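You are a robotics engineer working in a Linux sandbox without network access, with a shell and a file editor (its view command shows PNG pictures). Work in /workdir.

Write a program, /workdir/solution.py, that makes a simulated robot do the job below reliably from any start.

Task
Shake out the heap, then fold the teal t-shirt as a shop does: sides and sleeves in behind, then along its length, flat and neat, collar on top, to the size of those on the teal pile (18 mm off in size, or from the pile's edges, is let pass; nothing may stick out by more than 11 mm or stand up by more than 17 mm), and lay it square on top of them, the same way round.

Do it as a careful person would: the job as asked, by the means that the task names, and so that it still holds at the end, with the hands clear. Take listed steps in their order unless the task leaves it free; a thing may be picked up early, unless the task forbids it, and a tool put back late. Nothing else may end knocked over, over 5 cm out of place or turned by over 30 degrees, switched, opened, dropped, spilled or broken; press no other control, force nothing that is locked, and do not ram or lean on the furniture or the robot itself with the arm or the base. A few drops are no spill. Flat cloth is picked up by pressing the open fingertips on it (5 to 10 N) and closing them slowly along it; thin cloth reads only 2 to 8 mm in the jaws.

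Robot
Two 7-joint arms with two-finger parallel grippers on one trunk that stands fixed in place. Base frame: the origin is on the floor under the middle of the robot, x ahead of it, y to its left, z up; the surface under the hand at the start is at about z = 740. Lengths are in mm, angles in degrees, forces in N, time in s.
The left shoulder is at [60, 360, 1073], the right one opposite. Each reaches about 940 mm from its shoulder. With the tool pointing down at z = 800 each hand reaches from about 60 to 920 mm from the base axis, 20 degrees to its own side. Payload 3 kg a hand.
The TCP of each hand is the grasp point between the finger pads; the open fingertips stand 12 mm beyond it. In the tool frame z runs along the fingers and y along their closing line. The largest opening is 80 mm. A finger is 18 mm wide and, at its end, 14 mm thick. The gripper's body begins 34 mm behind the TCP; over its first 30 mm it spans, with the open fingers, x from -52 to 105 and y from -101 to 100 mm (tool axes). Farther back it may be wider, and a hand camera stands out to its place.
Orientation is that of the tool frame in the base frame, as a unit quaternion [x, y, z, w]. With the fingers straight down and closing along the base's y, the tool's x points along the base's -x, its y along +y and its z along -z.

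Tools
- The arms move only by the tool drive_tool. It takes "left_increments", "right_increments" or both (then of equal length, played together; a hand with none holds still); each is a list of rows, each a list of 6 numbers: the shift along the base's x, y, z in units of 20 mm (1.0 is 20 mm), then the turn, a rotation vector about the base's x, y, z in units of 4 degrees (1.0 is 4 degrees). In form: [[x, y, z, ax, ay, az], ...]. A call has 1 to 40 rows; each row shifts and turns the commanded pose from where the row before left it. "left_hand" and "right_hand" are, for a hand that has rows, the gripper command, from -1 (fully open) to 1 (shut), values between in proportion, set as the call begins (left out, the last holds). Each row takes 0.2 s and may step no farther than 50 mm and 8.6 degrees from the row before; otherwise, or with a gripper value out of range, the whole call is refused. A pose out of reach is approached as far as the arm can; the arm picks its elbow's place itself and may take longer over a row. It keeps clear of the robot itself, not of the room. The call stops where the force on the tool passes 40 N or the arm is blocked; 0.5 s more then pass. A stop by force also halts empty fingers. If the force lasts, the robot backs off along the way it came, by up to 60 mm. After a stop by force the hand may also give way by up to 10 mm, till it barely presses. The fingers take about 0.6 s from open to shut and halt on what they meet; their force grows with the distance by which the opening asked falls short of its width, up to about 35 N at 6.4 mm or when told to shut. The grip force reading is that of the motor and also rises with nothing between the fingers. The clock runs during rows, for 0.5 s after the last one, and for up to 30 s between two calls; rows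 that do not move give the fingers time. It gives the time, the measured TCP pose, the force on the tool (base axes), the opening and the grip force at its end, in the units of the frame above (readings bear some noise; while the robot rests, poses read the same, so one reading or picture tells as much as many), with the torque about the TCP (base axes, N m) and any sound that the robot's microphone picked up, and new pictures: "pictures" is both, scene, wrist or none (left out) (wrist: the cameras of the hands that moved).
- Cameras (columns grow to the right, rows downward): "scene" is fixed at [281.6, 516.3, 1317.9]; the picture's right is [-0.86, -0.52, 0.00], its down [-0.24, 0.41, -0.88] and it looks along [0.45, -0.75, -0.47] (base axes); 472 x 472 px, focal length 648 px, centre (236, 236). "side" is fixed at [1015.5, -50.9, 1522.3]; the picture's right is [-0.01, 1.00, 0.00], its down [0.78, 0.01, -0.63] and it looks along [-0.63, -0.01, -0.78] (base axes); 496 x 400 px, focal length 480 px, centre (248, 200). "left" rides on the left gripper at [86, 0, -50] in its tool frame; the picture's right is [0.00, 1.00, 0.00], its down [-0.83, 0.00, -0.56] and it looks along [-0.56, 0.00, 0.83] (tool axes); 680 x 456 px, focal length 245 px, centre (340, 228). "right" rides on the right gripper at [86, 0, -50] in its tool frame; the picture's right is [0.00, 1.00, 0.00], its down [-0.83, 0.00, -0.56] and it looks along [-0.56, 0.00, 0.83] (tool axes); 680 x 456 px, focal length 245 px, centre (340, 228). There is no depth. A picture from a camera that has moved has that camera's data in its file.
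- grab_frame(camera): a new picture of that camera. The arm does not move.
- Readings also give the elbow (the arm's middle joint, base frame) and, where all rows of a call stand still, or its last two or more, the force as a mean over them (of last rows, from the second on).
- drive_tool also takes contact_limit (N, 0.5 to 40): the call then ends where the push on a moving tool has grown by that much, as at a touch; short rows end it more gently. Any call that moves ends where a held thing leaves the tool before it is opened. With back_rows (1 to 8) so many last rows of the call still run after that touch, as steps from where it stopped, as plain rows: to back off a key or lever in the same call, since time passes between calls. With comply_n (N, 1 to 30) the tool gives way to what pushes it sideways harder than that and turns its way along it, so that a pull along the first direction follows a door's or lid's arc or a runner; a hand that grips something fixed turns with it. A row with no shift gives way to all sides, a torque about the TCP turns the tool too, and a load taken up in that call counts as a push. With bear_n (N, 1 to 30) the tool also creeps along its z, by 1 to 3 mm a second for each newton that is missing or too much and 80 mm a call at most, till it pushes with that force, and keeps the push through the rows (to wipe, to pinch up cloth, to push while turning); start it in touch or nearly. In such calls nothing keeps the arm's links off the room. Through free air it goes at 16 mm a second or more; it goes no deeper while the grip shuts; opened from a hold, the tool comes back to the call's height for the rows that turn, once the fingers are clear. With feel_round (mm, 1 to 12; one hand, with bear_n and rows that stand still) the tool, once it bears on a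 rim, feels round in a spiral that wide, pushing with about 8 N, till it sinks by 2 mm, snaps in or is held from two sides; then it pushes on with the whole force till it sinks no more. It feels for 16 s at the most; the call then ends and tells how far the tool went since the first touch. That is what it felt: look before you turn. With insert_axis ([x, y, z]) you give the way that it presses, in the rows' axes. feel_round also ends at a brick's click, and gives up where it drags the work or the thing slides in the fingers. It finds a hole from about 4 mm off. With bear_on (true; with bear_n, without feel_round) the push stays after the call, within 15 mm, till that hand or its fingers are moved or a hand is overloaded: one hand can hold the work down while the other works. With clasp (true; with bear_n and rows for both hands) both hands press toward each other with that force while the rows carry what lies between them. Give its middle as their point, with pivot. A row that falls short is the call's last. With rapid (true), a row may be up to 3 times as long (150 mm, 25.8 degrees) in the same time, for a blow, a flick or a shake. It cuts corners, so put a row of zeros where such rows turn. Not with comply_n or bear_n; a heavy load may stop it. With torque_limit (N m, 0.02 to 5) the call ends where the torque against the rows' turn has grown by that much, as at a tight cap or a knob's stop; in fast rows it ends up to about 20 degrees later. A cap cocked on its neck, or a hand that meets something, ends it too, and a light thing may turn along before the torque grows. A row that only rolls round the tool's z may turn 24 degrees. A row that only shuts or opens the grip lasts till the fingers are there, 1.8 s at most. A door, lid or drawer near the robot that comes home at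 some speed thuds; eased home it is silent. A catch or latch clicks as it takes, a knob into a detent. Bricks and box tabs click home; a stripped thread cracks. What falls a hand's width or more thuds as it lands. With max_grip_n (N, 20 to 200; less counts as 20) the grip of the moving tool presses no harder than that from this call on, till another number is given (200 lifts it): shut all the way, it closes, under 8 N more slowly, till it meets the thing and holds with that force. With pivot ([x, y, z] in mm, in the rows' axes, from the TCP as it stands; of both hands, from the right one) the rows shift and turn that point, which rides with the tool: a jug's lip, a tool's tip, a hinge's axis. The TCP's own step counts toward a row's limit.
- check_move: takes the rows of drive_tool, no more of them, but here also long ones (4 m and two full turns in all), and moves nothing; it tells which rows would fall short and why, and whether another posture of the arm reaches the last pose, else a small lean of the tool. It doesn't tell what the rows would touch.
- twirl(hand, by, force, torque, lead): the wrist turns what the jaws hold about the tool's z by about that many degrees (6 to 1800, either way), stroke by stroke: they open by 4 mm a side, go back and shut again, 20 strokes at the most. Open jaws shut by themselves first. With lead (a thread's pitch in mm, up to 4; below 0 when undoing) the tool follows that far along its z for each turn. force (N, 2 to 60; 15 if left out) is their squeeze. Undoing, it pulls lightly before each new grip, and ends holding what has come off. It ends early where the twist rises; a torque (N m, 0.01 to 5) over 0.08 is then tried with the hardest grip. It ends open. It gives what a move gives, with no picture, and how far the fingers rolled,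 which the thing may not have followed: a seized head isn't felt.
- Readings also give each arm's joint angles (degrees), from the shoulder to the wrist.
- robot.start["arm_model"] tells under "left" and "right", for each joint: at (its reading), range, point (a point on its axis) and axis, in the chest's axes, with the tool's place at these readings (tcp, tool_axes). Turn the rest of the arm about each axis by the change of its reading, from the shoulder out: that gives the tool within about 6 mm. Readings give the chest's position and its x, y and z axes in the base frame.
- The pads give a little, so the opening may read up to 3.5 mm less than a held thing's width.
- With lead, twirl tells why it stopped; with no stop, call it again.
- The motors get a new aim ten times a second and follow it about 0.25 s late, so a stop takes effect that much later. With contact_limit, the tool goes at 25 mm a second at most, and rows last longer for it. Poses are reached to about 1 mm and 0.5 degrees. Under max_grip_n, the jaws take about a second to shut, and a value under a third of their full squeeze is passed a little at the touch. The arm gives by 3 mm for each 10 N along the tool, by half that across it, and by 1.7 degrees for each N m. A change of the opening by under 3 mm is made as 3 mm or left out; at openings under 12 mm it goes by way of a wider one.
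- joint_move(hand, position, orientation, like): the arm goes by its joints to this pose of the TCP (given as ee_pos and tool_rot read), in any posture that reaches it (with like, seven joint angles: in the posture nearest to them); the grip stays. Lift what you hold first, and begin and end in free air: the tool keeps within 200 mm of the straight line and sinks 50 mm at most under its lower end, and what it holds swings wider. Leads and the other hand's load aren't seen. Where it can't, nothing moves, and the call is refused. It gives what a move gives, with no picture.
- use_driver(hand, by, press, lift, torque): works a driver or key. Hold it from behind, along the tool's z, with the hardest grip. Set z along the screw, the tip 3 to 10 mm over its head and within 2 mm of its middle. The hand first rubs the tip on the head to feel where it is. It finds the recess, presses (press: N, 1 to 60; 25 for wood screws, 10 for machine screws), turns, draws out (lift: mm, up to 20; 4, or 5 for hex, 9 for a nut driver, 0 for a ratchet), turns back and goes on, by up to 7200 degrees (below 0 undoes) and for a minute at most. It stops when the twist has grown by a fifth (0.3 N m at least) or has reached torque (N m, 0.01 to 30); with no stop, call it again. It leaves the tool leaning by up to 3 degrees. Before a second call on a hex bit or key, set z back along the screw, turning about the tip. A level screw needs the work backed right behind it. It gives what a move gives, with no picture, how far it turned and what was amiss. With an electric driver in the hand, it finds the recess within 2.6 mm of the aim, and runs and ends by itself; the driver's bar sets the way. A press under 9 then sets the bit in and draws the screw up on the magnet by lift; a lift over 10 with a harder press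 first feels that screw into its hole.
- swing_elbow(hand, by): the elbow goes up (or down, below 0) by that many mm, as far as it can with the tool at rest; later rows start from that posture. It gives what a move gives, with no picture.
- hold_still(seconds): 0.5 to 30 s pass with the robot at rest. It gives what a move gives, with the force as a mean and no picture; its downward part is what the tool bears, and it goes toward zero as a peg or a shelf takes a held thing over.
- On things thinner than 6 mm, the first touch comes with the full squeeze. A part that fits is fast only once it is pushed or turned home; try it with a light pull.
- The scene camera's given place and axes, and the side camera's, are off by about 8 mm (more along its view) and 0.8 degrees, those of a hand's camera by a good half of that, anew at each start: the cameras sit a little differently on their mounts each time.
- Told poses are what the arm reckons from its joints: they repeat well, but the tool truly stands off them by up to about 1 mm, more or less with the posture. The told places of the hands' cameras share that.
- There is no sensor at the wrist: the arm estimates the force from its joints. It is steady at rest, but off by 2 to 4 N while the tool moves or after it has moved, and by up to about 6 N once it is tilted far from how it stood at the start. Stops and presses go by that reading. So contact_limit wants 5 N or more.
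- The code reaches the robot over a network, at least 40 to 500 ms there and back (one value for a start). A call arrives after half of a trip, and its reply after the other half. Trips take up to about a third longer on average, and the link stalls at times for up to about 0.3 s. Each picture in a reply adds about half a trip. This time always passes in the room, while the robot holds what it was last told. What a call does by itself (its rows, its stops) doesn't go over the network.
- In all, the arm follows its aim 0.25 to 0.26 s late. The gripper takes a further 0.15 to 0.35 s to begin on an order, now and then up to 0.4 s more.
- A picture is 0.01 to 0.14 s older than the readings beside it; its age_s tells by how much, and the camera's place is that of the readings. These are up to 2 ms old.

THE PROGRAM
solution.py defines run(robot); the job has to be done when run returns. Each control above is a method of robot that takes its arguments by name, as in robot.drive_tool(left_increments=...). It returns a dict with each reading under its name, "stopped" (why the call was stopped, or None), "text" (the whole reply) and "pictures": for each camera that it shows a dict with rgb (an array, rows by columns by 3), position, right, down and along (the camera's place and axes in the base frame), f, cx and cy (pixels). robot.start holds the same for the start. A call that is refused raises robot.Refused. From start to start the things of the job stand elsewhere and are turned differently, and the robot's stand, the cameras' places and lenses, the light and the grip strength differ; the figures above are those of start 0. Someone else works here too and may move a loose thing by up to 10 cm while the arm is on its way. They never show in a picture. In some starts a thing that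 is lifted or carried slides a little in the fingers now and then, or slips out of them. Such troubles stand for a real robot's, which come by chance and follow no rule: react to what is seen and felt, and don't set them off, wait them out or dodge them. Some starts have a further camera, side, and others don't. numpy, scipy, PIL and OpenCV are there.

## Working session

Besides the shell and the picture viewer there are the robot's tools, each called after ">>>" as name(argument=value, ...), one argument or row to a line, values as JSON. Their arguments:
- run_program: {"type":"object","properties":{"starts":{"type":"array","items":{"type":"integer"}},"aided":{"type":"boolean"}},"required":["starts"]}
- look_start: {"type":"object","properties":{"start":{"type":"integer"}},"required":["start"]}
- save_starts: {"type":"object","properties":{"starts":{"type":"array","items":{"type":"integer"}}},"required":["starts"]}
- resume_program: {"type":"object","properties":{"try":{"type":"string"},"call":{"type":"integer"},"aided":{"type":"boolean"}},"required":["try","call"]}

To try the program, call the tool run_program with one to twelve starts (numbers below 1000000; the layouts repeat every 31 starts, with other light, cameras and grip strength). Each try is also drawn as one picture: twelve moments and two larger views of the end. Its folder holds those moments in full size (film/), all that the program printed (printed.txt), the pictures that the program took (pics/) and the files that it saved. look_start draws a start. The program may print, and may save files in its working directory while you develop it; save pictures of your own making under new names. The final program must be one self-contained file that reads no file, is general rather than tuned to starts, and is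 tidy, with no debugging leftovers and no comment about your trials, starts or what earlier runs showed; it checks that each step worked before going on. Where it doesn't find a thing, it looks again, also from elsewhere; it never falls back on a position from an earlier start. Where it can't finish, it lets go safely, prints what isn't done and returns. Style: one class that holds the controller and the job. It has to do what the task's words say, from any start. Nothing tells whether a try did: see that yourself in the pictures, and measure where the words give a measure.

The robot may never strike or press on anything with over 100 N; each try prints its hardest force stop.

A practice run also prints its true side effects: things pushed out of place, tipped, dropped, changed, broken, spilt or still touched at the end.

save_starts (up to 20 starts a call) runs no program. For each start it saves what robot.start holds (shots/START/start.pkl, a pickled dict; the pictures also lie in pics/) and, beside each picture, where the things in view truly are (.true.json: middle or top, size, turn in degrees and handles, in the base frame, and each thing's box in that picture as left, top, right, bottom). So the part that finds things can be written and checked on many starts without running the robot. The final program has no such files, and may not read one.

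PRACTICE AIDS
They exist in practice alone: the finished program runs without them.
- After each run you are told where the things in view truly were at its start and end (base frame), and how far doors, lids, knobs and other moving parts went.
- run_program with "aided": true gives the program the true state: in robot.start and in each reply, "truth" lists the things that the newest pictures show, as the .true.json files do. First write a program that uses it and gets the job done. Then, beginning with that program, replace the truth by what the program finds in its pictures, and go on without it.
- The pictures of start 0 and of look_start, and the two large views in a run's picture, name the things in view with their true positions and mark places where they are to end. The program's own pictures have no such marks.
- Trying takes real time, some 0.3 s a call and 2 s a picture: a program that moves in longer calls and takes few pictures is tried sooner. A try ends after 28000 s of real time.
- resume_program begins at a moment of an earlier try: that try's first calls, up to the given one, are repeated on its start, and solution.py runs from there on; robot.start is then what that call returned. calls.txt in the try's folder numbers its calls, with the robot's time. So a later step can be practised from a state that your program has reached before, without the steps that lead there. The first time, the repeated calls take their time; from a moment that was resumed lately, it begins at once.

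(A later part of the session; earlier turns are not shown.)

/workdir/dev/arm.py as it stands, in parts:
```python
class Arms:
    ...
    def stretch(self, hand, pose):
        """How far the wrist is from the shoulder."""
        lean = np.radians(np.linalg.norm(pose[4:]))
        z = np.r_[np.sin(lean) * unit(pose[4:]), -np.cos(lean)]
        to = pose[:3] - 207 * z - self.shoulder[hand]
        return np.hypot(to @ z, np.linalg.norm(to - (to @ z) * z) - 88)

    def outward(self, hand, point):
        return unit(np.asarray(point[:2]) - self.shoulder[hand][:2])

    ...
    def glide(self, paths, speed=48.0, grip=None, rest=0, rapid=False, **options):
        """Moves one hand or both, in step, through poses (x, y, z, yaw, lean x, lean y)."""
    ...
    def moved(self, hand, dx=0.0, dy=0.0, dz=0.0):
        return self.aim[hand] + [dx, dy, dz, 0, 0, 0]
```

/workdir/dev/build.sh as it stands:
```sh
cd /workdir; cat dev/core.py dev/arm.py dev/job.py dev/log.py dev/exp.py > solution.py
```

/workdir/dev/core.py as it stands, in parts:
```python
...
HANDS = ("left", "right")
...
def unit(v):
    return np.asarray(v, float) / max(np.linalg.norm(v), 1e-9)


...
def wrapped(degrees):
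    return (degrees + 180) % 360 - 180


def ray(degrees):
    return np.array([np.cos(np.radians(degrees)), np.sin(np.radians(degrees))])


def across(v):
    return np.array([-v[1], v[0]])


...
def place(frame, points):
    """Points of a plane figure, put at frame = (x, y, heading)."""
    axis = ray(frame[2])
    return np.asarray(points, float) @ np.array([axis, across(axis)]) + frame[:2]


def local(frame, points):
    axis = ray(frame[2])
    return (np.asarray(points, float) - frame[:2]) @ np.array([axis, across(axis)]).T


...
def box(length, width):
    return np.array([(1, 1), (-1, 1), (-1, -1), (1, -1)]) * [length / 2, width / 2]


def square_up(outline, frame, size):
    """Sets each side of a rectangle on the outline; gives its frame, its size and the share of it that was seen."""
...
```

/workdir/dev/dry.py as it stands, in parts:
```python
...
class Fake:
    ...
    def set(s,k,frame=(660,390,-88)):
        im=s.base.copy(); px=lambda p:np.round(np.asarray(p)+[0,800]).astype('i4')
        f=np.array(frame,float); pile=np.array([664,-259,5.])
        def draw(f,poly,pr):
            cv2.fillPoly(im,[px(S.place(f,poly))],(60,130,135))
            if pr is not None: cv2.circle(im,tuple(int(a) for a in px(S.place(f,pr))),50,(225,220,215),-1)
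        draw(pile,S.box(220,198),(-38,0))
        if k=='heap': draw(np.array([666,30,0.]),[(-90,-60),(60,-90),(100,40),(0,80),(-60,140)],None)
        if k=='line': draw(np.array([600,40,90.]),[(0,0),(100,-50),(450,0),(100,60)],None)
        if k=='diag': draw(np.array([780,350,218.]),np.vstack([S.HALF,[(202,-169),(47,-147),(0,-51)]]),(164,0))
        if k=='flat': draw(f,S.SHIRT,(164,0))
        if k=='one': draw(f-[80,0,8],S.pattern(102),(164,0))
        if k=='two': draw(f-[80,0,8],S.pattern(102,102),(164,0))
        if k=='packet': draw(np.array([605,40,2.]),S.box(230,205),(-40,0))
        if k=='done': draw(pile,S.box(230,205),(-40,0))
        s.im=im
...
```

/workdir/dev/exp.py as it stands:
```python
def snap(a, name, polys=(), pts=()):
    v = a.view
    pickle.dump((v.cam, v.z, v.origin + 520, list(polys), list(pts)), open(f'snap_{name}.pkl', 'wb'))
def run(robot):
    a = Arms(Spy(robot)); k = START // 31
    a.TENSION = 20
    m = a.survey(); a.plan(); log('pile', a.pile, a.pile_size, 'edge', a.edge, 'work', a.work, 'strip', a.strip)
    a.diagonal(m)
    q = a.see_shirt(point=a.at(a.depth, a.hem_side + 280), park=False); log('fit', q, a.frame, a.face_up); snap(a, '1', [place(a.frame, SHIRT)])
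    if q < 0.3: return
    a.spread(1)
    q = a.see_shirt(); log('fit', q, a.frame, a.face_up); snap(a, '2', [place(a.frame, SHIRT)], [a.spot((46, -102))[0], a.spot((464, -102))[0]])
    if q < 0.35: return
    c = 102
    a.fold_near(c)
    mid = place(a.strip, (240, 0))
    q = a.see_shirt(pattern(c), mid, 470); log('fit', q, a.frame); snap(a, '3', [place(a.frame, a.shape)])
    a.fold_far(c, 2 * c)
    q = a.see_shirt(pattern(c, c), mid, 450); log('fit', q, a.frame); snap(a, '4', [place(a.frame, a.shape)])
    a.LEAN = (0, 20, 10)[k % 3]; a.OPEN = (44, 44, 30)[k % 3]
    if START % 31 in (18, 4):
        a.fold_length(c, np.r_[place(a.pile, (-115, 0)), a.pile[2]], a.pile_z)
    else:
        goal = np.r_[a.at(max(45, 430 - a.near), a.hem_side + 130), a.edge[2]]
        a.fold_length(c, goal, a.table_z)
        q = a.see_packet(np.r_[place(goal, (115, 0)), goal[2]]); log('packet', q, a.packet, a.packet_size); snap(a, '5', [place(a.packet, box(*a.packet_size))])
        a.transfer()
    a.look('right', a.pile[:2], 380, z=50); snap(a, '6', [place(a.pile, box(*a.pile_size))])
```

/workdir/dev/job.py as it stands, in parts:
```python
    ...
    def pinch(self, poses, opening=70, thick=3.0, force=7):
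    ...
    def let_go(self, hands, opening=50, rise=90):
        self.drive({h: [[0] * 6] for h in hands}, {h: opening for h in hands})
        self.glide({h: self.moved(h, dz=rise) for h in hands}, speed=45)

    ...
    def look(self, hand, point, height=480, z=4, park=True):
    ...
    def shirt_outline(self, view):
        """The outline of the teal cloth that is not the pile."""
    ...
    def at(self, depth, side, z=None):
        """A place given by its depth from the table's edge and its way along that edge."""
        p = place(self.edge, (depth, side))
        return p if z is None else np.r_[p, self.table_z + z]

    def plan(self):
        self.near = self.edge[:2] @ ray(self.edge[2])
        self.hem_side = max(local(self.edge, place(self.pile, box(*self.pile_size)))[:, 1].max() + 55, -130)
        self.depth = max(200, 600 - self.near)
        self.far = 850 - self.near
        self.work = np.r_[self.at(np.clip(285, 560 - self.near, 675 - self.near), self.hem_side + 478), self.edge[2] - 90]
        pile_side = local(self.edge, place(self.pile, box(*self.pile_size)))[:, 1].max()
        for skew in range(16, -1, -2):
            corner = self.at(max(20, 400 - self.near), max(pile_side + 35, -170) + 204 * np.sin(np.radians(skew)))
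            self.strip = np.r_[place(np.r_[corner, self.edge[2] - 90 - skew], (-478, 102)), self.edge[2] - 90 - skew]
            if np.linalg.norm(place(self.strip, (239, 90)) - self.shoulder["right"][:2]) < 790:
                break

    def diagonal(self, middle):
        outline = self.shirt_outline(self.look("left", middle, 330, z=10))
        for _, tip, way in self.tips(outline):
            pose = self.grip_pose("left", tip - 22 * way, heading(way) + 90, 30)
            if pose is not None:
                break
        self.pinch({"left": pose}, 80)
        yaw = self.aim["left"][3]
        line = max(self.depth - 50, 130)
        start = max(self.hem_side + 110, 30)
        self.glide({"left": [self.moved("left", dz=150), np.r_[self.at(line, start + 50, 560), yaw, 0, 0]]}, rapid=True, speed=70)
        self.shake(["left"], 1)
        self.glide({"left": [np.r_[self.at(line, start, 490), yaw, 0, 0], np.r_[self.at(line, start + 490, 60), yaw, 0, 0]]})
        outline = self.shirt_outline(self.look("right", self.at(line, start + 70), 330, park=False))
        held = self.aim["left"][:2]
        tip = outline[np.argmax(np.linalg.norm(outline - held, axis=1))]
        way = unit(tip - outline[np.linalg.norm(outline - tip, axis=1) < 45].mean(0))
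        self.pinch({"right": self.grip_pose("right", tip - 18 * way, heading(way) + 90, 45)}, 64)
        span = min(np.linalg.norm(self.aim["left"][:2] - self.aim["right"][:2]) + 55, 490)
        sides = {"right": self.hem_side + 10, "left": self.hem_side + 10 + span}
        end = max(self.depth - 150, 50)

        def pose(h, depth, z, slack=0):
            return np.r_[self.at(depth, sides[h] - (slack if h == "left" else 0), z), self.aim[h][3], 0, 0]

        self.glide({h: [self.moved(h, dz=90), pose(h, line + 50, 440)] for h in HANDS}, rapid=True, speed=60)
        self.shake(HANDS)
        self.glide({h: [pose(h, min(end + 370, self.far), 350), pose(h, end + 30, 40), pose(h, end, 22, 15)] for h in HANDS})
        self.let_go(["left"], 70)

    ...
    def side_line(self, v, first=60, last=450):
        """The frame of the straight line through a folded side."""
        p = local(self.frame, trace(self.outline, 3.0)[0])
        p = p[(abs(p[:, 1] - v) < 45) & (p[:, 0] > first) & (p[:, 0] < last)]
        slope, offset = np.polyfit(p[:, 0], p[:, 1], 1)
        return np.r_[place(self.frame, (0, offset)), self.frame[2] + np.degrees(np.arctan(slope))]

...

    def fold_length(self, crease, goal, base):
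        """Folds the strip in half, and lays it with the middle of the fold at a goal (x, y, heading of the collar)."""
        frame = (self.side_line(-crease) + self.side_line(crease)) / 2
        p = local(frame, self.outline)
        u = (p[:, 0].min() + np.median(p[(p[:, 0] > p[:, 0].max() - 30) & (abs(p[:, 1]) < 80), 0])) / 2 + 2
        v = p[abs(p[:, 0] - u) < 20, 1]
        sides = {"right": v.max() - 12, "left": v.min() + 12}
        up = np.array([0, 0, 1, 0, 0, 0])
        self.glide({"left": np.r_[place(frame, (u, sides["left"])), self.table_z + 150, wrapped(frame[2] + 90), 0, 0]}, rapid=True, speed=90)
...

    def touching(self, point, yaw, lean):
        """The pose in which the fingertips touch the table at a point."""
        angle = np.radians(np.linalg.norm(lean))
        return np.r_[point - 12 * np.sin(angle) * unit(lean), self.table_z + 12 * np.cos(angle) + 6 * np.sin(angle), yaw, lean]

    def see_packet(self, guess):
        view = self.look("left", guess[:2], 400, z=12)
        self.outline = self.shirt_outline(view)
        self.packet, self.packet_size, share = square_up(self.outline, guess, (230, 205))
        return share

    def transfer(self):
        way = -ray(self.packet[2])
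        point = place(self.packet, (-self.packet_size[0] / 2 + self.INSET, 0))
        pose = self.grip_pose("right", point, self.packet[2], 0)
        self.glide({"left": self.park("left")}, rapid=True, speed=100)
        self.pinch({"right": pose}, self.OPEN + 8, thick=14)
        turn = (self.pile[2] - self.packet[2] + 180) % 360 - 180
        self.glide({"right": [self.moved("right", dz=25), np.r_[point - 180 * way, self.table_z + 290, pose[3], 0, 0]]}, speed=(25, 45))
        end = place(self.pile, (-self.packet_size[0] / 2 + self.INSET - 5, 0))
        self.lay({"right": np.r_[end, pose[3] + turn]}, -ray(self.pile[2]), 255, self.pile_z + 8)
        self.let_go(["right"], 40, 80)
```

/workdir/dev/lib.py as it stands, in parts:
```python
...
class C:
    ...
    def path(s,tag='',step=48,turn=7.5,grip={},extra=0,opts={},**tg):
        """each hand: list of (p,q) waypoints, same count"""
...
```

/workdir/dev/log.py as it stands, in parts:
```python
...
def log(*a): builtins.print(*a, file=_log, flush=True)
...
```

View /tmp/m.png

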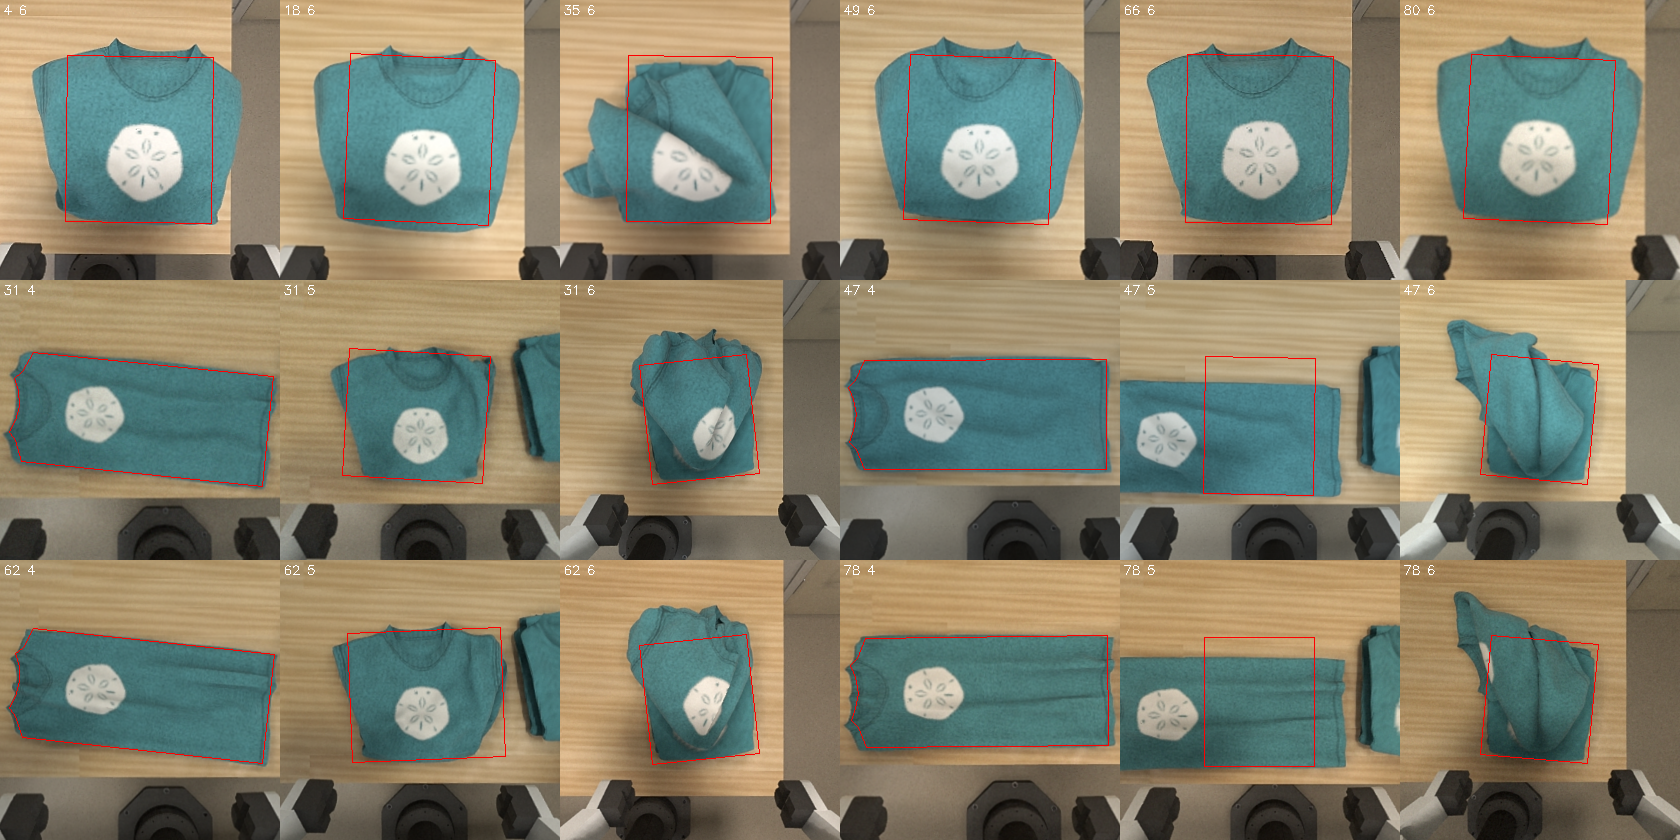

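View /workdir/runs/012_start18/film.png

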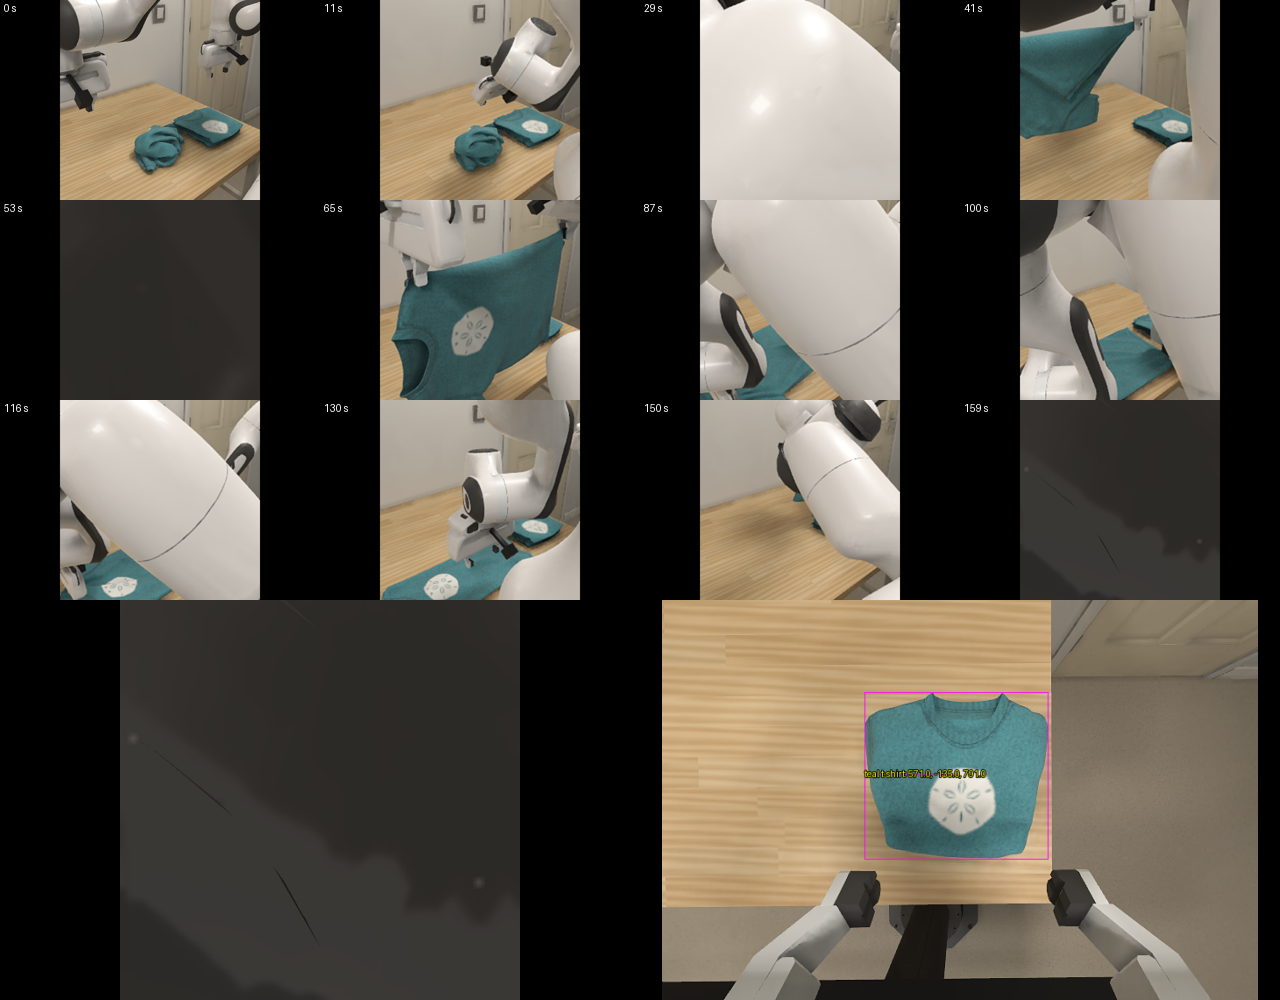

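```bash
cd /workdir; for s in 4 18 49 31; do grep "      [TC]" runs/012_start$s/log.txt | tail -$((s==31?6:2)) | cut -c1-120; done; grep -h "pinch/transfer r1 " runs/012_start{31,62}/log.txt; cp dev/job.py dev/job_012.py; python3 - <<'E'
s=open('dev/job.py').read()
a=s.index('        pile_side = local('); b=s.index('    def diagonal')
s=s[:a]+'''        depth = max(20, 340 - self.near)
        for side in range(520, 300, -5):
            self.strip = np.r_[self.at(depth + 102, side), self.edge[2] - 90]
            if np.linalg.norm(place(self.strip, (239, 90)) - self.shoulder["right"][:2]) < 785:
                break

'''+s[b:]
a=s.index('    def fold_length(')
s=s[:a]+'''    def touching(self, point, yaw, lean):
        """The pose in which the fingertips touch the table at a point."""
        angle = np.radians(np.linalg.norm(lean))
        return np.r_[point - 12 * np.sin(angle) * unit(lean), self.table_z + 12 * np.cos(angle) + 6 * np.sin(angle), yaw, lean]

    def pair(self, frame, spots, z, yaws):
        """Poses for both hands at spots of a frame, leaned so that the right forearm passes the left wrist."""
        points = {h: place(frame, spots[h]) for h in HANDS}
        aside = across(self.outward("right", points["right"]))
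        lack = max(195 - (points["left"] - points["right"]) @ aside, 0) / 3.5
        leans = {"left": -min(lack, 26) * aside, "right": max(lack - 26, 0) * aside}
        return {h: np.r_[points[h], z, yaws[h] + frame[2], leans[h]] for h in HANDS}

    def follow(self, steps, **options):
        return self.glide({h: [step[h] for step in steps] for h in HANDS}, **options)

    def pinch_across(self, frame, spots, opening, thick):
        """Pinches two spots across the shirt, the near one first; the frame's axis points to the collar."""
        yaws = {"left": -90, "right": 90}
        self.pinch({"left": self.touching(place(frame, spots["left"]), frame[2] - 90, np.zeros(2))}, opening, thick)
        self.glide({"left": [self.moved("left", dz=20), self.pair(frame, spots, self.table_z + 50, yaws)["left"]]}, speed=25)
        for tilt in range(30):
            pose = self.touching(place(frame, spots["right"]), frame[2] + 90, tilt * ray(frame[2] - 90))
            if self.stretch("right", pose) < 712:
                break
        self.pinch({"right": pose}, opening, thick)
        self.glide({"right": self.moved("right", dz=20)}, speed=25)
        return yaws

    def middle_line(self):
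        """The strip's middle, heading to the collar, with its two sides there."""
        frame = (self.side_line(-102) + self.side_line(102)) / 2
        p = local(frame, self.outline)
        u = (p[:, 0].min() + np.median(p[(p[:, 0] > p[:, 0].max() - 30) & (abs(p[:, 1]) < 80), 0])) / 2 + 2
        v = p[abs(p[:, 0] - u) < 20, 1]
        return np.r_[place(frame, (u, 0)), wrapped(frame[2] + 180)], -v.min(), -v.max()

    def fold_length(self, path):
        frame, near, far = self.middle_line()
        spots = {"left": (0, near - 12), "right": (0, far + 12)}
        yaws = self.pinch_across(frame, spots, 52, 8)
        self.follow([self.pair(np.r_[place(frame, (-d, 0)), frame[2]], spots, self.table_z + z, yaws) for d, z in path], speed=32)
        self.let_go(HANDS, 50, 80)
        return np.r_[place(frame, (-path[-1][0] + 105, 0)), frame[2]]

    def see_packet(self, guess):
        view = self.look("left", guess[:2], 400, z=12)
        self.outline = self.shirt_outline(view)
        self.packet, self.packet_size, share = square_up(self.outline, guess, (230, 205))
        return share

    def transfer(self, inset, opening, lean):
        p = local(self.packet, self.outline)
        tip, fold = p[:, 0].max(), -self.packet_size[0] / 2
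        u = fold + 236 - inset
        v = p[abs(p[:, 0] - u) < 10, 1]
        spots = {"left": (0, v.max() - 14), "right": (0, v.min() + 14)}
        frame = np.r_[place(self.packet, (u, 0)), wrapped(self.packet[2])]
        yaws = self.pinch_across(frame, spots, opening, 14)
        length = u - fold
        turn = wrapped(self.pile[2] - frame[2])
        top = self.pile_z + length + 30
        steps = [self.pair(np.r_[place(frame, (-d, 0)), frame[2] + turn * part], spots, z, yaws)
                 for d, part, z in ((30, 0, self.table_z + 70), (length - 30, 0, self.table_z + length + 20), (length - 30, 0.3, top), (length - 30, 0.65, top), (length - 30, 1, top))]
        self.follow(steps, speed=45)
        centre = (spots["left"][1] + spots["right"][1]) / 2

        def laid(d, z, tilt):
            poses = self.pair(np.r_[place(self.pile, (-118 + d, -centre)), frame[2] + turn], spots, z, yaws)
            return {h: p + np.r_[0, 0, 0, 0, tilt * ray(self.pile[2])] for h, p in poses.items()}

        self.follow([laid(0, top, 0)], speed=48, rest=3)
        self.follow([laid(5, self.pile_z + length + 14, 0), laid(length * 0.5, self.pile_z + length * 0.5 + 22, lean), laid(length - 14, self.pile_z + 44, lean)], speed=28)
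        self.let_go(HANDS, 60, 80)
'''
open('dev/job.py','w').write(s)
s=open('dev/exp.py').read()
a=s.index('    a.LEAN = (0, 20')
s=s[:a]+'''    g = a.fold_length([[(0, 60), (470, 56)], [(0, 125), (200, 105), (385, 52)], [(0, 192), (190, 56), (310, 52)]][k % 3])
    q = a.see_packet(g); log('packet', q, a.packet, a.packet_size); snap(a, '5', [place(a.packet, box(*a.packet_size))])
    a.transfer(*[(48, 50, 20), (58, 70, 20)][k // 3])
    a.look('right', a.pile[:2], 380, z=50); snap(a, '6', [place(a.pile, box(*a.pile_size))])
'''
open('dev/exp.py','w').write(s)
s=open('dev/dry.py').read()
s=s.replace("f-[80,0,8]","f-[80,0,2]").replace("[605,40,2.]","[580,-20,91.]")
open('dev/dry.py','w').write(s)
E
sh dev/build.sh; python3 dev/dry.py 62 2>&1 | tail -5; grep -v '!' /tmp/dry_start62/log.txt | cut -c1-110 | sed 's/F\[0, 0, 0\]//g' | tail -30
```

```text
      C [415, -259, 801] [610, -300, 774] [617, -6, 779] [434, -47, 793] [199, 294]
      T [612, -46, 742] [626, -272, 754] [591, -175, 796] [604, -102, 797] n [649, -178, 778] 0.33 814.0 
      C [472, -25, 796] [458, -232, 786] [658, -273, 782] [652, 14, 775] [207, 204]
      T [661, -15, 766] [672, -254, 756] [630, -146, 790] [643, -58, 802] n [688, -149, 783] 0.33 817.0 
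      C [478, -23, 788] [466, -230, 800] [660, -282, 760] [654, 19, 762] [207, 200]
      T [655, -21, 754] [633, -241, 768] [660, -194, 791] [651, -55, 800] n [700, -137, 779] 0.34 812.0 
      C [467, -107, 742] [670, -128, 742] [711, 338, 757] [520, 353, 749] [204, 467]
      T [531, -111, 742] [618, -117, 742] [572, 256, 746] [646, 246, 746] n [623, 354, 742] 0.55 763.0 
      C [507, -80, 750] [721, -108, 750] [695, 189, 758] [515, 133, 752] [215, 298]
      T [710, 155, 760] [721, -108, 750] [670, 0, 745] [700, 90, 746] n [741, 32, 743] 0.34 791.0 
      C [559, -291, 792] [783, -396, 754] [814, -208, 742] [694, -136, 768] [247, 190]
      T [737, -147, 777] [703, -141, 770] [784, -299, 754] [774, -158, 761] n [834, -296, 768] 0.27 843.0 
#65 pinch/transfer r1 t=145.4 (3.5/24) r:[513, 40, 757] F[2, 0, 6] w2.3
#65 pinch/transfer r1 t=154.0 (5.7/28) r:[512, 10, 756] F[-1, -1, 7] w2.5
#49 let_go/fold_far r2 t=90.8 (1.2/0) l:[668, 346, 834]  w34.0 r:[667, -76, 834]  w34.0
#50 look/see_shirt r6 t=92.8 (2.0/0) l:[500, 140, 1104]  w80.0 r:[470, -400, 1022]  w80.0
fit 1.0 [580.30235968 389.78297338 269.99216611]
#51 pinch/pinch_across r11 t=95.8 (3.0/0) l:[490, 148, 787]  w52.0
#52 pinch/pinch_across r3 t=97.2 (1.4/0) l:[490, 148, 760]  w52.0
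#53 pinch/pinch_across r1 t=98.2 (1.0/0) l:[490, 148, 760]  w3.0
#54 pinch_across/fold_length r4 t=99.8 (1.6/0) l:[490, 148, 792]  w3.0
#55 pinch/pinch_across r10 t=102.6 (2.8/0) r:[671, 148, 787]  w52.0
#56 pinch/pinch_across r3 t=104.0 (1.4/0) r:[671, 148, 760]  w52.0
#57 pinch/pinch_across r1 t=105.0 (1.0/0) r:[671, 148, 760]  w3.0
#58 pinch_across/fold_length r1 t=106.0 (1.0/0) r:[671, 148, 780]  w3.0
#59 follow/fold_length r17 t=110.2 (4.2/0) l:[490, -162, 794]  w3.0 r:[671, -162, 794]  w3
#60 let_go/fold_length r1 t=111.2 (1.0/0) l:[490, -162, 794]  w50.0 r:[671, -162, 794]  w5
#61 let_go/fold_length r2 t=112.4 (1.2/0) l:[490, -162, 874]  w50.0 r:[671, -162, 874]  w5
#62 look/see_packet r9 t=115.0 (2.6/0) l:[506, -45, 1054]  w80.0 r:[470, -400, 1022]  w80.
packet 0.4444444444444444 [580.52850714 -56.74999616  91.03767337] [230.         201.17353199]
#63 pinch/pinch_across r11 t=118.0 (3.0/0) l:[493, 15, 793]  w50.0
#64 pinch/pinch_across r3 t=119.4 (1.4/0) l:[493, 15, 766]  w50.0
#65 pinch/pinch_across r1 t=120.4 (1.0/0) l:[493, 15, 766]  w3.0
#66 pinch_across/transfer r5 t=122.2 (1.8/0) l:[493, 15, 792]  w3.0
#67 pinch/pinch_across r9 t=124.8 (2.6/0) r:[666, 18, 793]  w50.0
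#68 pinch/pinch_across r3 t=126.2 (1.4/0) r:[666, 18, 766]  w50.0
#69 pinch/pinch_across r1 t=127.2 (1.0/0) r:[666, 18, 766]  w3.0
#70 pinch_across/transfer r1 t=128.2 (1.0/0) r:[666, 18, 786]  w3.0
#71 follow/transfer r18 t=132.6 (4.4/0) l:[575, -55, 998]  w3.0 r:[590, -228, 998]  w3.0
#72 follow/transfer r6 t=134.6 (2.0/0) l:[537, -182, 998]  w3.0 r:[552, -354, 998]  w3.0
#73 follow/transfer r10 t=137.4 (2.8/0) l:[710, -167, 824]  w3.0 r:[725, -339, 824]  w3.0
#74 let_go/transfer r1 t=138.4 (1.0/0) l:[710, -167, 824]  w60.0 r:[725, -339, 824]  w60.0
#75 let_go/transfer r2 t=139.6 (1.2/0) l:[710, -167, 904]  w60.0 r:[725, -339, 904]  w60.0
#76 look r8 t=142.0 (2.4/0) l:[470, 400, 1022]  w80.0 r:[587, -258, 1034]  w80.0
```

```bash
cd /workdir && wc -l dev/*.py && cat dev/core.py
```

```text
  103 dev/arm.py
  278 dev/core.py
   58 dev/dry.py
   23 dev/exp.py
   27 dev/exp_full.py
  311 dev/job.py
  214 dev/job_008.py
  273 dev/job_010.py
  299 dev/job_012.py
   34 dev/kin.py
   95 dev/lib.py
   29 dev/log.py
   13 dev/mont.py
   16 dev/snaps.py
   17 dev/t_cal.py
   28 dev/t_fit.py
   18 dev/t_pile.py
   19 dev/top.py
    9 dev/tops.py
 1864 total
import cv2
import numpy as np
from scipy.optimize import least_squares
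from scipy.spatial import cKDTree
from scipy.spatial.transform import Rotation

HANDS = ("left", "right")
DOWN = Rotation.from_quat([0, 1, 0, 0])
HALF = np.array([(13, 0), (9, 28), (0, 51), (13, 64), (47, 147), (119, 266), (214, 210), (202, 169),
                 (478, 170)], float)


def unit(v):
    return np.asarray(v, float) / max(np.linalg.norm(v), 1e-9)


def heading(v):
    return np.degrees(np.arctan2(v[1], v[0]))


def wrapped(degrees):
    return (degrees + 180) % 360 - 180


def ray(degrees):
    return np.array([np.cos(np.radians(degrees)), np.sin(np.radians(degrees))])


def across(v):
    return np.array([-v[1], v[0]])


def rotation(pose):
    lean = Rotation.from_rotvec([pose[5], -pose[4], 0], degrees=True)
    return lean * Rotation.from_euler("z", pose[3], degrees=True) * DOWN


def place(frame, points):
    """Points of a plane figure, put at frame = (x, y, heading)."""
    axis = ray(frame[2])
    return np.asarray(points, float) @ np.array([axis, across(axis)]) + frame[:2]


def local(frame, points):
    axis = ray(frame[2])
    return (np.asarray(points, float) - frame[:2]) @ np.array([axis, across(axis)]).T


def trace(polygon, step=4.0):
    """Evenly spaced points round a polygon, with their outward normals."""
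    ring = np.vstack([polygon, polygon[:1]])
    run = np.r_[0, np.cumsum(np.linalg.norm(np.diff(ring, axis=0), axis=1))]
    at = np.linspace(0, run[-1], max(int(run[-1] / step), 8), endpoint=False)
    points = np.c_[np.interp(at, run, ring[:, 0]), np.interp(at, run, ring[:, 1])]
    along = np.roll(points, -1, 0) - np.roll(points, 1, 0)
    along /= np.linalg.norm(along, axis=1, keepdims=True) + 1e-9
    turn = np.sign(cv2.contourArea(points.astype("f4"), oriented=True))
    return points, turn * np.c_[along[:, 1], -along[:, 0]]


def project(cam, points):
    d = np.asarray(points, float) - cam["position"]
    depth = np.maximum(d @ cam["along"], 1e-3)
    return np.stack([cam["cx"] + cam["f"] * (d @ cam["right"]) / depth,
                     cam["cy"] + cam["f"] * (d @ cam["down"]) / depth], -1) - 0.5


class TopView:
    """A picture redrawn as seen from straight above on a level plane."""

    def __init__(self, cam, z, centre, half=520, step=1.5):
        self.cam, self.z, self.step = cam, z, step
        self.origin = np.asarray(centre, float) - half
        n = int(2 * half / step)
        x, y = np.meshgrid(self.origin[0] + step * np.arange(n), self.origin[1] + step * np.arange(n))
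        uv = np.clip(project(cam, np.stack([x, y, np.full_like(x, z)], -1)), -9, 9999).astype("f4")
        self.rgb = cv2.remap(cam["rgb"].astype("f4"), uv[..., 0], uv[..., 1], cv2.INTER_LINEAR)
        self.seen = (uv.min(-1) > 1) & (uv < np.array(cam["rgb"].shape[1::-1]) - 2).all(-1)
        r, g, b = cv2.split(cv2.GaussianBlur(self.rgb, (0, 0), 1.0))
        cold = (g + b) / 2
        self.teal = ((cold - r > 0.08 * (cold + r) + 2) & (g > 1.1 * r) & self.seen).astype("u1")
        self.teal = cv2.morphologyEx(self.teal, cv2.MORPH_OPEN, np.ones((3, 3), "u1"))

    def pixels(self, points):
        return np.round((np.asarray(points) - self.origin) / self.step).astype("i4")

    def fill(self, polygon):
        return cv2.fillPoly(np.zeros_like(self.teal), [self.pixels(polygon)], 1)

    def outlines(self, mask, least=4000):
        found = cv2.findContours(mask, cv2.RETR_EXTERNAL, cv2.CHAIN_APPROX_NONE)[0]
        found = sorted((c for c in found if cv2.contourArea(c) * self.step ** 2 > least), key=cv2.contourArea)
        return [c[:, 0] * self.step + self.origin for c in found[::-1]]

    def prints(self, least=300):
        """(area, middle) of the light patches that teal cloth surrounds, the largest first."""
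        found, tree = cv2.findContours(self.teal, cv2.RETR_CCOMP, cv2.CHAIN_APPROX_NONE)
        patches = []
        for c, link in zip(found, tree[0] if found else []):
            m = cv2.moments(c)
            if link[3] >= 0 and m["m00"] * self.step ** 2 > least:
                inside = cv2.fillPoly(np.zeros_like(self.teal), [c], 1) > 0
                blue = np.median(self.rgb[inside][:, 2])
                red = np.median(self.rgb[inside][:, 0])
                if blue > 0.74 * red and red > 1.3 * np.median(self.rgb[self.teal > 0][:, 0]):
                    patches.append((m["m00"] * self.step ** 2,
                                    np.array([m["m10"], m["m01"]]) / m["m00"] * self.step + self.origin))
        return sorted(patches, key=lambda p: -p[0])


def settle(model, outline, frame, reaches=(25, 15, 10, 7, 7), weights=None):
    """Slides a model outline onto a seen one; gives the frame and each model point's miss."""
    points, normals = model
    seen, seen_normals = trace(outline, 3.0)
    seen_normals = sum(np.roll(seen_normals, k, 0) for k in (-1, 0, 1)) / 3
    tree = cKDTree(np.c_[seen, 14 * seen_normals])
    frame = np.array(frame, float)
    for reach in list(reaches) + [None]:
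        p, n = place(frame, points), place(np.r_[0, 0, frame[2]], normals)
        miss, nearest = tree.query(np.c_[p, 14 * n])
        if reach is None:
            return frame, miss
        w = 1 / (1 + (miss / reach) ** 4) * (1 if weights is None else weights)
        arm = p - frame[:2]
        jacobian = np.c_[n, np.radians(arm[:, 0] * n[:, 1] - arm[:, 1] * n[:, 0])]
        gap = ((seen[nearest] - p) * n).sum(1)
        frame += np.linalg.solve(jacobian.T @ (jacobian * w[:, None]) + 0.05 * np.eye(3), jacobian.T @ (w * gap))


def match(polygon, outline, headings=range(0, 360, 8), keep=5, cell=6.0):
    """The frame at which most of a polygon's edge lies on a seen outline, with each point's miss."""
    model = trace(polygon)
    middle = model[0].mean(0)
    size = 192
    seen, seen_normals = trace(outline)
    origin = seen.mean(0) - cell * size / 2

    def field(points, normals):
        grid = np.zeros((size, size), complex)
        at = np.round(points / cell).astype(int) % size
        np.add.at(grid, (at[:, 0], at[:, 1]), normals[:, 0] + 1j * normals[:, 1])
        return np.fft.fft2(grid)

    k = np.fft.fftfreq(size)
    target = field(seen - origin, seen_normals) * np.exp(-2 * (np.pi * 1.5) ** 2 * (k[:, None] ** 2 + k ** 2))
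    trials = []
    for angle in headings:
        turn = np.r_[0, 0, angle]
        score = np.fft.ifft2(target * field(place(turn, model[0] - middle), place(turn, model[1])).conj()).real
        best = np.unravel_index(score.argmax(), score.shape)
        trials.append((score.max(), np.r_[origin + cell * np.array(best) - place(turn, middle), angle]))
    fits = [settle(model, outline, f) for _, f in sorted(trials, key=lambda t: -t[0])[:keep]]
    return max(fits, key=lambda fit: np.sum(1 / (1 + (fit[1] / 10) ** 4)))


def pattern(near=None, far=None):
    """The shirt's outline, with a side folded in at that distance from the middle."""
    halves = [HALF if c is None else np.vstack([HALF[:4], (np.interp(c, HALF[3:5, 1], HALF[3:5, 0]), c), (HALF[-1, 0], c)])
              for c in (far, near)]
    return np.vstack([halves[0], halves[1][:0:-1] * [1, -1]])


SHIRT = pattern()


def corrected(cam, mount):
    """A hand camera's data with its mount's offset (mm) and twist (degrees), in its own axes, put right."""
    axes = np.array([cam["right"], cam["down"], cam["along"]])
    right, down, along = Rotation.from_rotvec(mount[3:6], degrees=True).as_matrix().T @ axes
    return dict(cam, position=cam["position"] + mount[:3] @ axes, right=right, down=down, along=along)


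def sight_lines(cam, pixels):
    p = np.asarray(pixels, float) + 0.5
    rays = (cam["along"] + np.outer((p[:, 0] - cam["cx"]) / cam["f"], cam["right"])
            + np.outer((p[:, 1] - cam["cy"]) / cam["f"], cam["down"]))
    return rays / np.linalg.norm(rays, axis=1, keepdims=True)


def calibrate(shots, z, centre):
    """The mounts of the hand cameras at which the sight lines to the same features meet."""
    sift = cv2.SIFT_create(900, contrastThreshold=0.008, enable_precise_upscale=True)
    marks = []
    for _, cam in shots:
        view = TopView(cam, z + 20, centre, 450, 1.6)
        grey = np.clip(view.rgb.mean(2), 0, 255).astype("u1")
        keys, codes = sift.detectAndCompute(grey, cv2.erode(view.seen.astype("u1"), np.ones((15, 15), "u1")))
        at = np.array([k.pt for k in keys]).reshape(-1, 2) * view.step + view.origin
        marks.append((at, project(cam, np.c_[at, np.full(len(at), view.z)]), codes))
    pairs = []
    for i in range(len(shots)):
        for j in range(i):
            if min(len(marks[i][0]), len(marks[j][0])) < 2:
                continue
            good = np.array([(m.queryIdx, m.trainIdx) for m, n in cv2.BFMatcher().knnMatch(marks[i][2], marks[j][2], 2)
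                             if m.distance < 0.8 * n.distance], int).reshape(-1, 2)
            good = good[np.linalg.norm(marks[i][0][good[:, 0]] - marks[j][0][good[:, 1]], axis=1) < 45]
            if len(good):
                pairs.append((i, j, marks[i][1][good[:, 0]], marks[j][1][good[:, 1]]))

    def misses(x):
        cams = [corrected(cam, x.reshape(2, -1)[HANDS.index(hand)]) for hand, cam in shots]
        gaps = [x / np.tile([5, 5, 5, 0.5, 0.5, 0.5], 2)]
        for i, j, a, b in pairs:
            normal = np.cross(sight_lines(cams[i], a), sight_lines(cams[j], b))
            gaps.append(normal @ (cams[i]["position"] - cams[j]["position"]) / (np.linalg.norm(normal, axis=1) + 0.03))
        return np.concatenate(gaps)

    x = np.zeros(12)
    for scale in (5.0, 1.0):
        x = least_squares(misses, x, loss="cauchy", f_scale=scale, max_nfev=15).x
    return dict(zip(HANDS, x.reshape(2, -1)))


def box(length, width):
    return np.array([(1, 1), (-1, 1), (-1, -1), (1, -1)]) * [length / 2, width / 2]


def square_up(outline, frame, size):
    """Sets each side of a rectangle on the outline; gives its frame, its size and the share of it that was seen."""
    points, normals = trace(outline, 2.0)
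    frame, size = np.array(frame, float), np.array(size, float)
    for reach in (30, 18, 10, 8):
        p, n = local(frame, points), local(np.r_[0, 0, frame[2]], normals)
        sides, turns, share = np.array([size / 2, -size / 2]).T, [], []
        for axis in (0, 1):
            for k, sign in enumerate((1, -1)):
                near = ((abs(p[:, axis] - sides[axis, k]) < reach) & (sign * n[:, axis] > 0.6)
                        & (abs(p[:, 1 - axis]) < 0.45 * size[1 - axis]))
                share.append(min(near.sum() * 2.0 / (0.9 * size[1 - axis]), 1))
                if near.sum() > 15:
                    slope, sides[axis, k] = np.polyfit(p[near, 1 - axis], p[near, axis], 1)
                    turns.append((slope if axis else -slope, p[near, 1 - axis].var() * near.sum()))
        turn = np.average([t for t, _ in turns], weights=[w for _, w in turns]) if turns else 0.0
        frame = np.r_[place(frame, sides.mean(1)), frame[2] + np.degrees(turn)]
        size = sides[:, 0] - sides[:, 1]
    return frame, size, float(np.mean(share))


def find_pile(view, size):
    """The folded shirt that shows its print: (frame with its axis toward the collar, size, score, print)."""
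    best = None
    for _, middle in view.prints(4000):
        for outline in view.outlines(view.teal):
            if cv2.pointPolygonTest(outline.astype("f4"), tuple(middle), False) < 0:
                continue
            model = trace(box(*size))
            fits = [settle(model, outline, np.r_[middle + 0.175 * size[0] * ray(a), a]) for a in range(0, 360, 15)]
            frame = max(fits, key=lambda fit: np.sum(1 / (1 + (fit[1] / 10) ** 4)))[0]
            found = min((square_up(outline, frame + [0, 0, a], size) for a in (0, 90, 180, 270)),
                        key=lambda f: np.linalg.norm(local(f[0], middle) + [0.175 * size[0], 0]) - 30 * f[2])
            if best is None or found[2] > best[2]:
                best = (*found, middle)
    return best if best and best[2] > 0.6 else None


def find_table(views, point):
    """The table's edge between the robot and a point on the table, as a frame whose axis points inward."""
    votes = seen = 0
    for view in views:
        r, _, b = cv2.split(cv2.blur(view.rgb, (3, 3)) + 1)
        warmth = np.log(r / b) + 0.15 * np.log(r)
        cloth = cv2.dilate(view.teal, np.ones((7, 7), "u1")) > 0
        round_point = cv2.circle(np.zeros_like(view.teal), tuple(view.pixels(point)), int(190 / view.step), 1, -1) > 0
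        wood = np.percentile(warmth[round_point & view.seen & ~cloth], 65)
        votes = votes + (((warmth > wood - 0.2) | cloth) & view.seen)
        seen = seen + view.seen
    top = cv2.morphologyEx((votes > 0.5 * seen).astype("u1"), cv2.MORPH_OPEN, np.ones((9, 9), "u1"))
    points, _ = trace(views[0].outlines(top)[0])
    best = None
    for angle in np.arange(-80, 80, 0.5):
        depth = points @ ray(angle)
        facing = (depth < np.asarray(point) @ ray(angle)) & (np.linalg.norm(points - point, axis=1) < 600)
        counts, bins = np.histogram(depth[facing], np.arange(-200, 1000, 3.0))
        counts = np.convolve(counts, [1, 2, 1], "same")
        if best is None or counts.max() > best[0]:
            best = (counts.max(), np.r_[(bins[counts.argmax()] + 1.5) * ray(angle), angle])
    return best[1]
```

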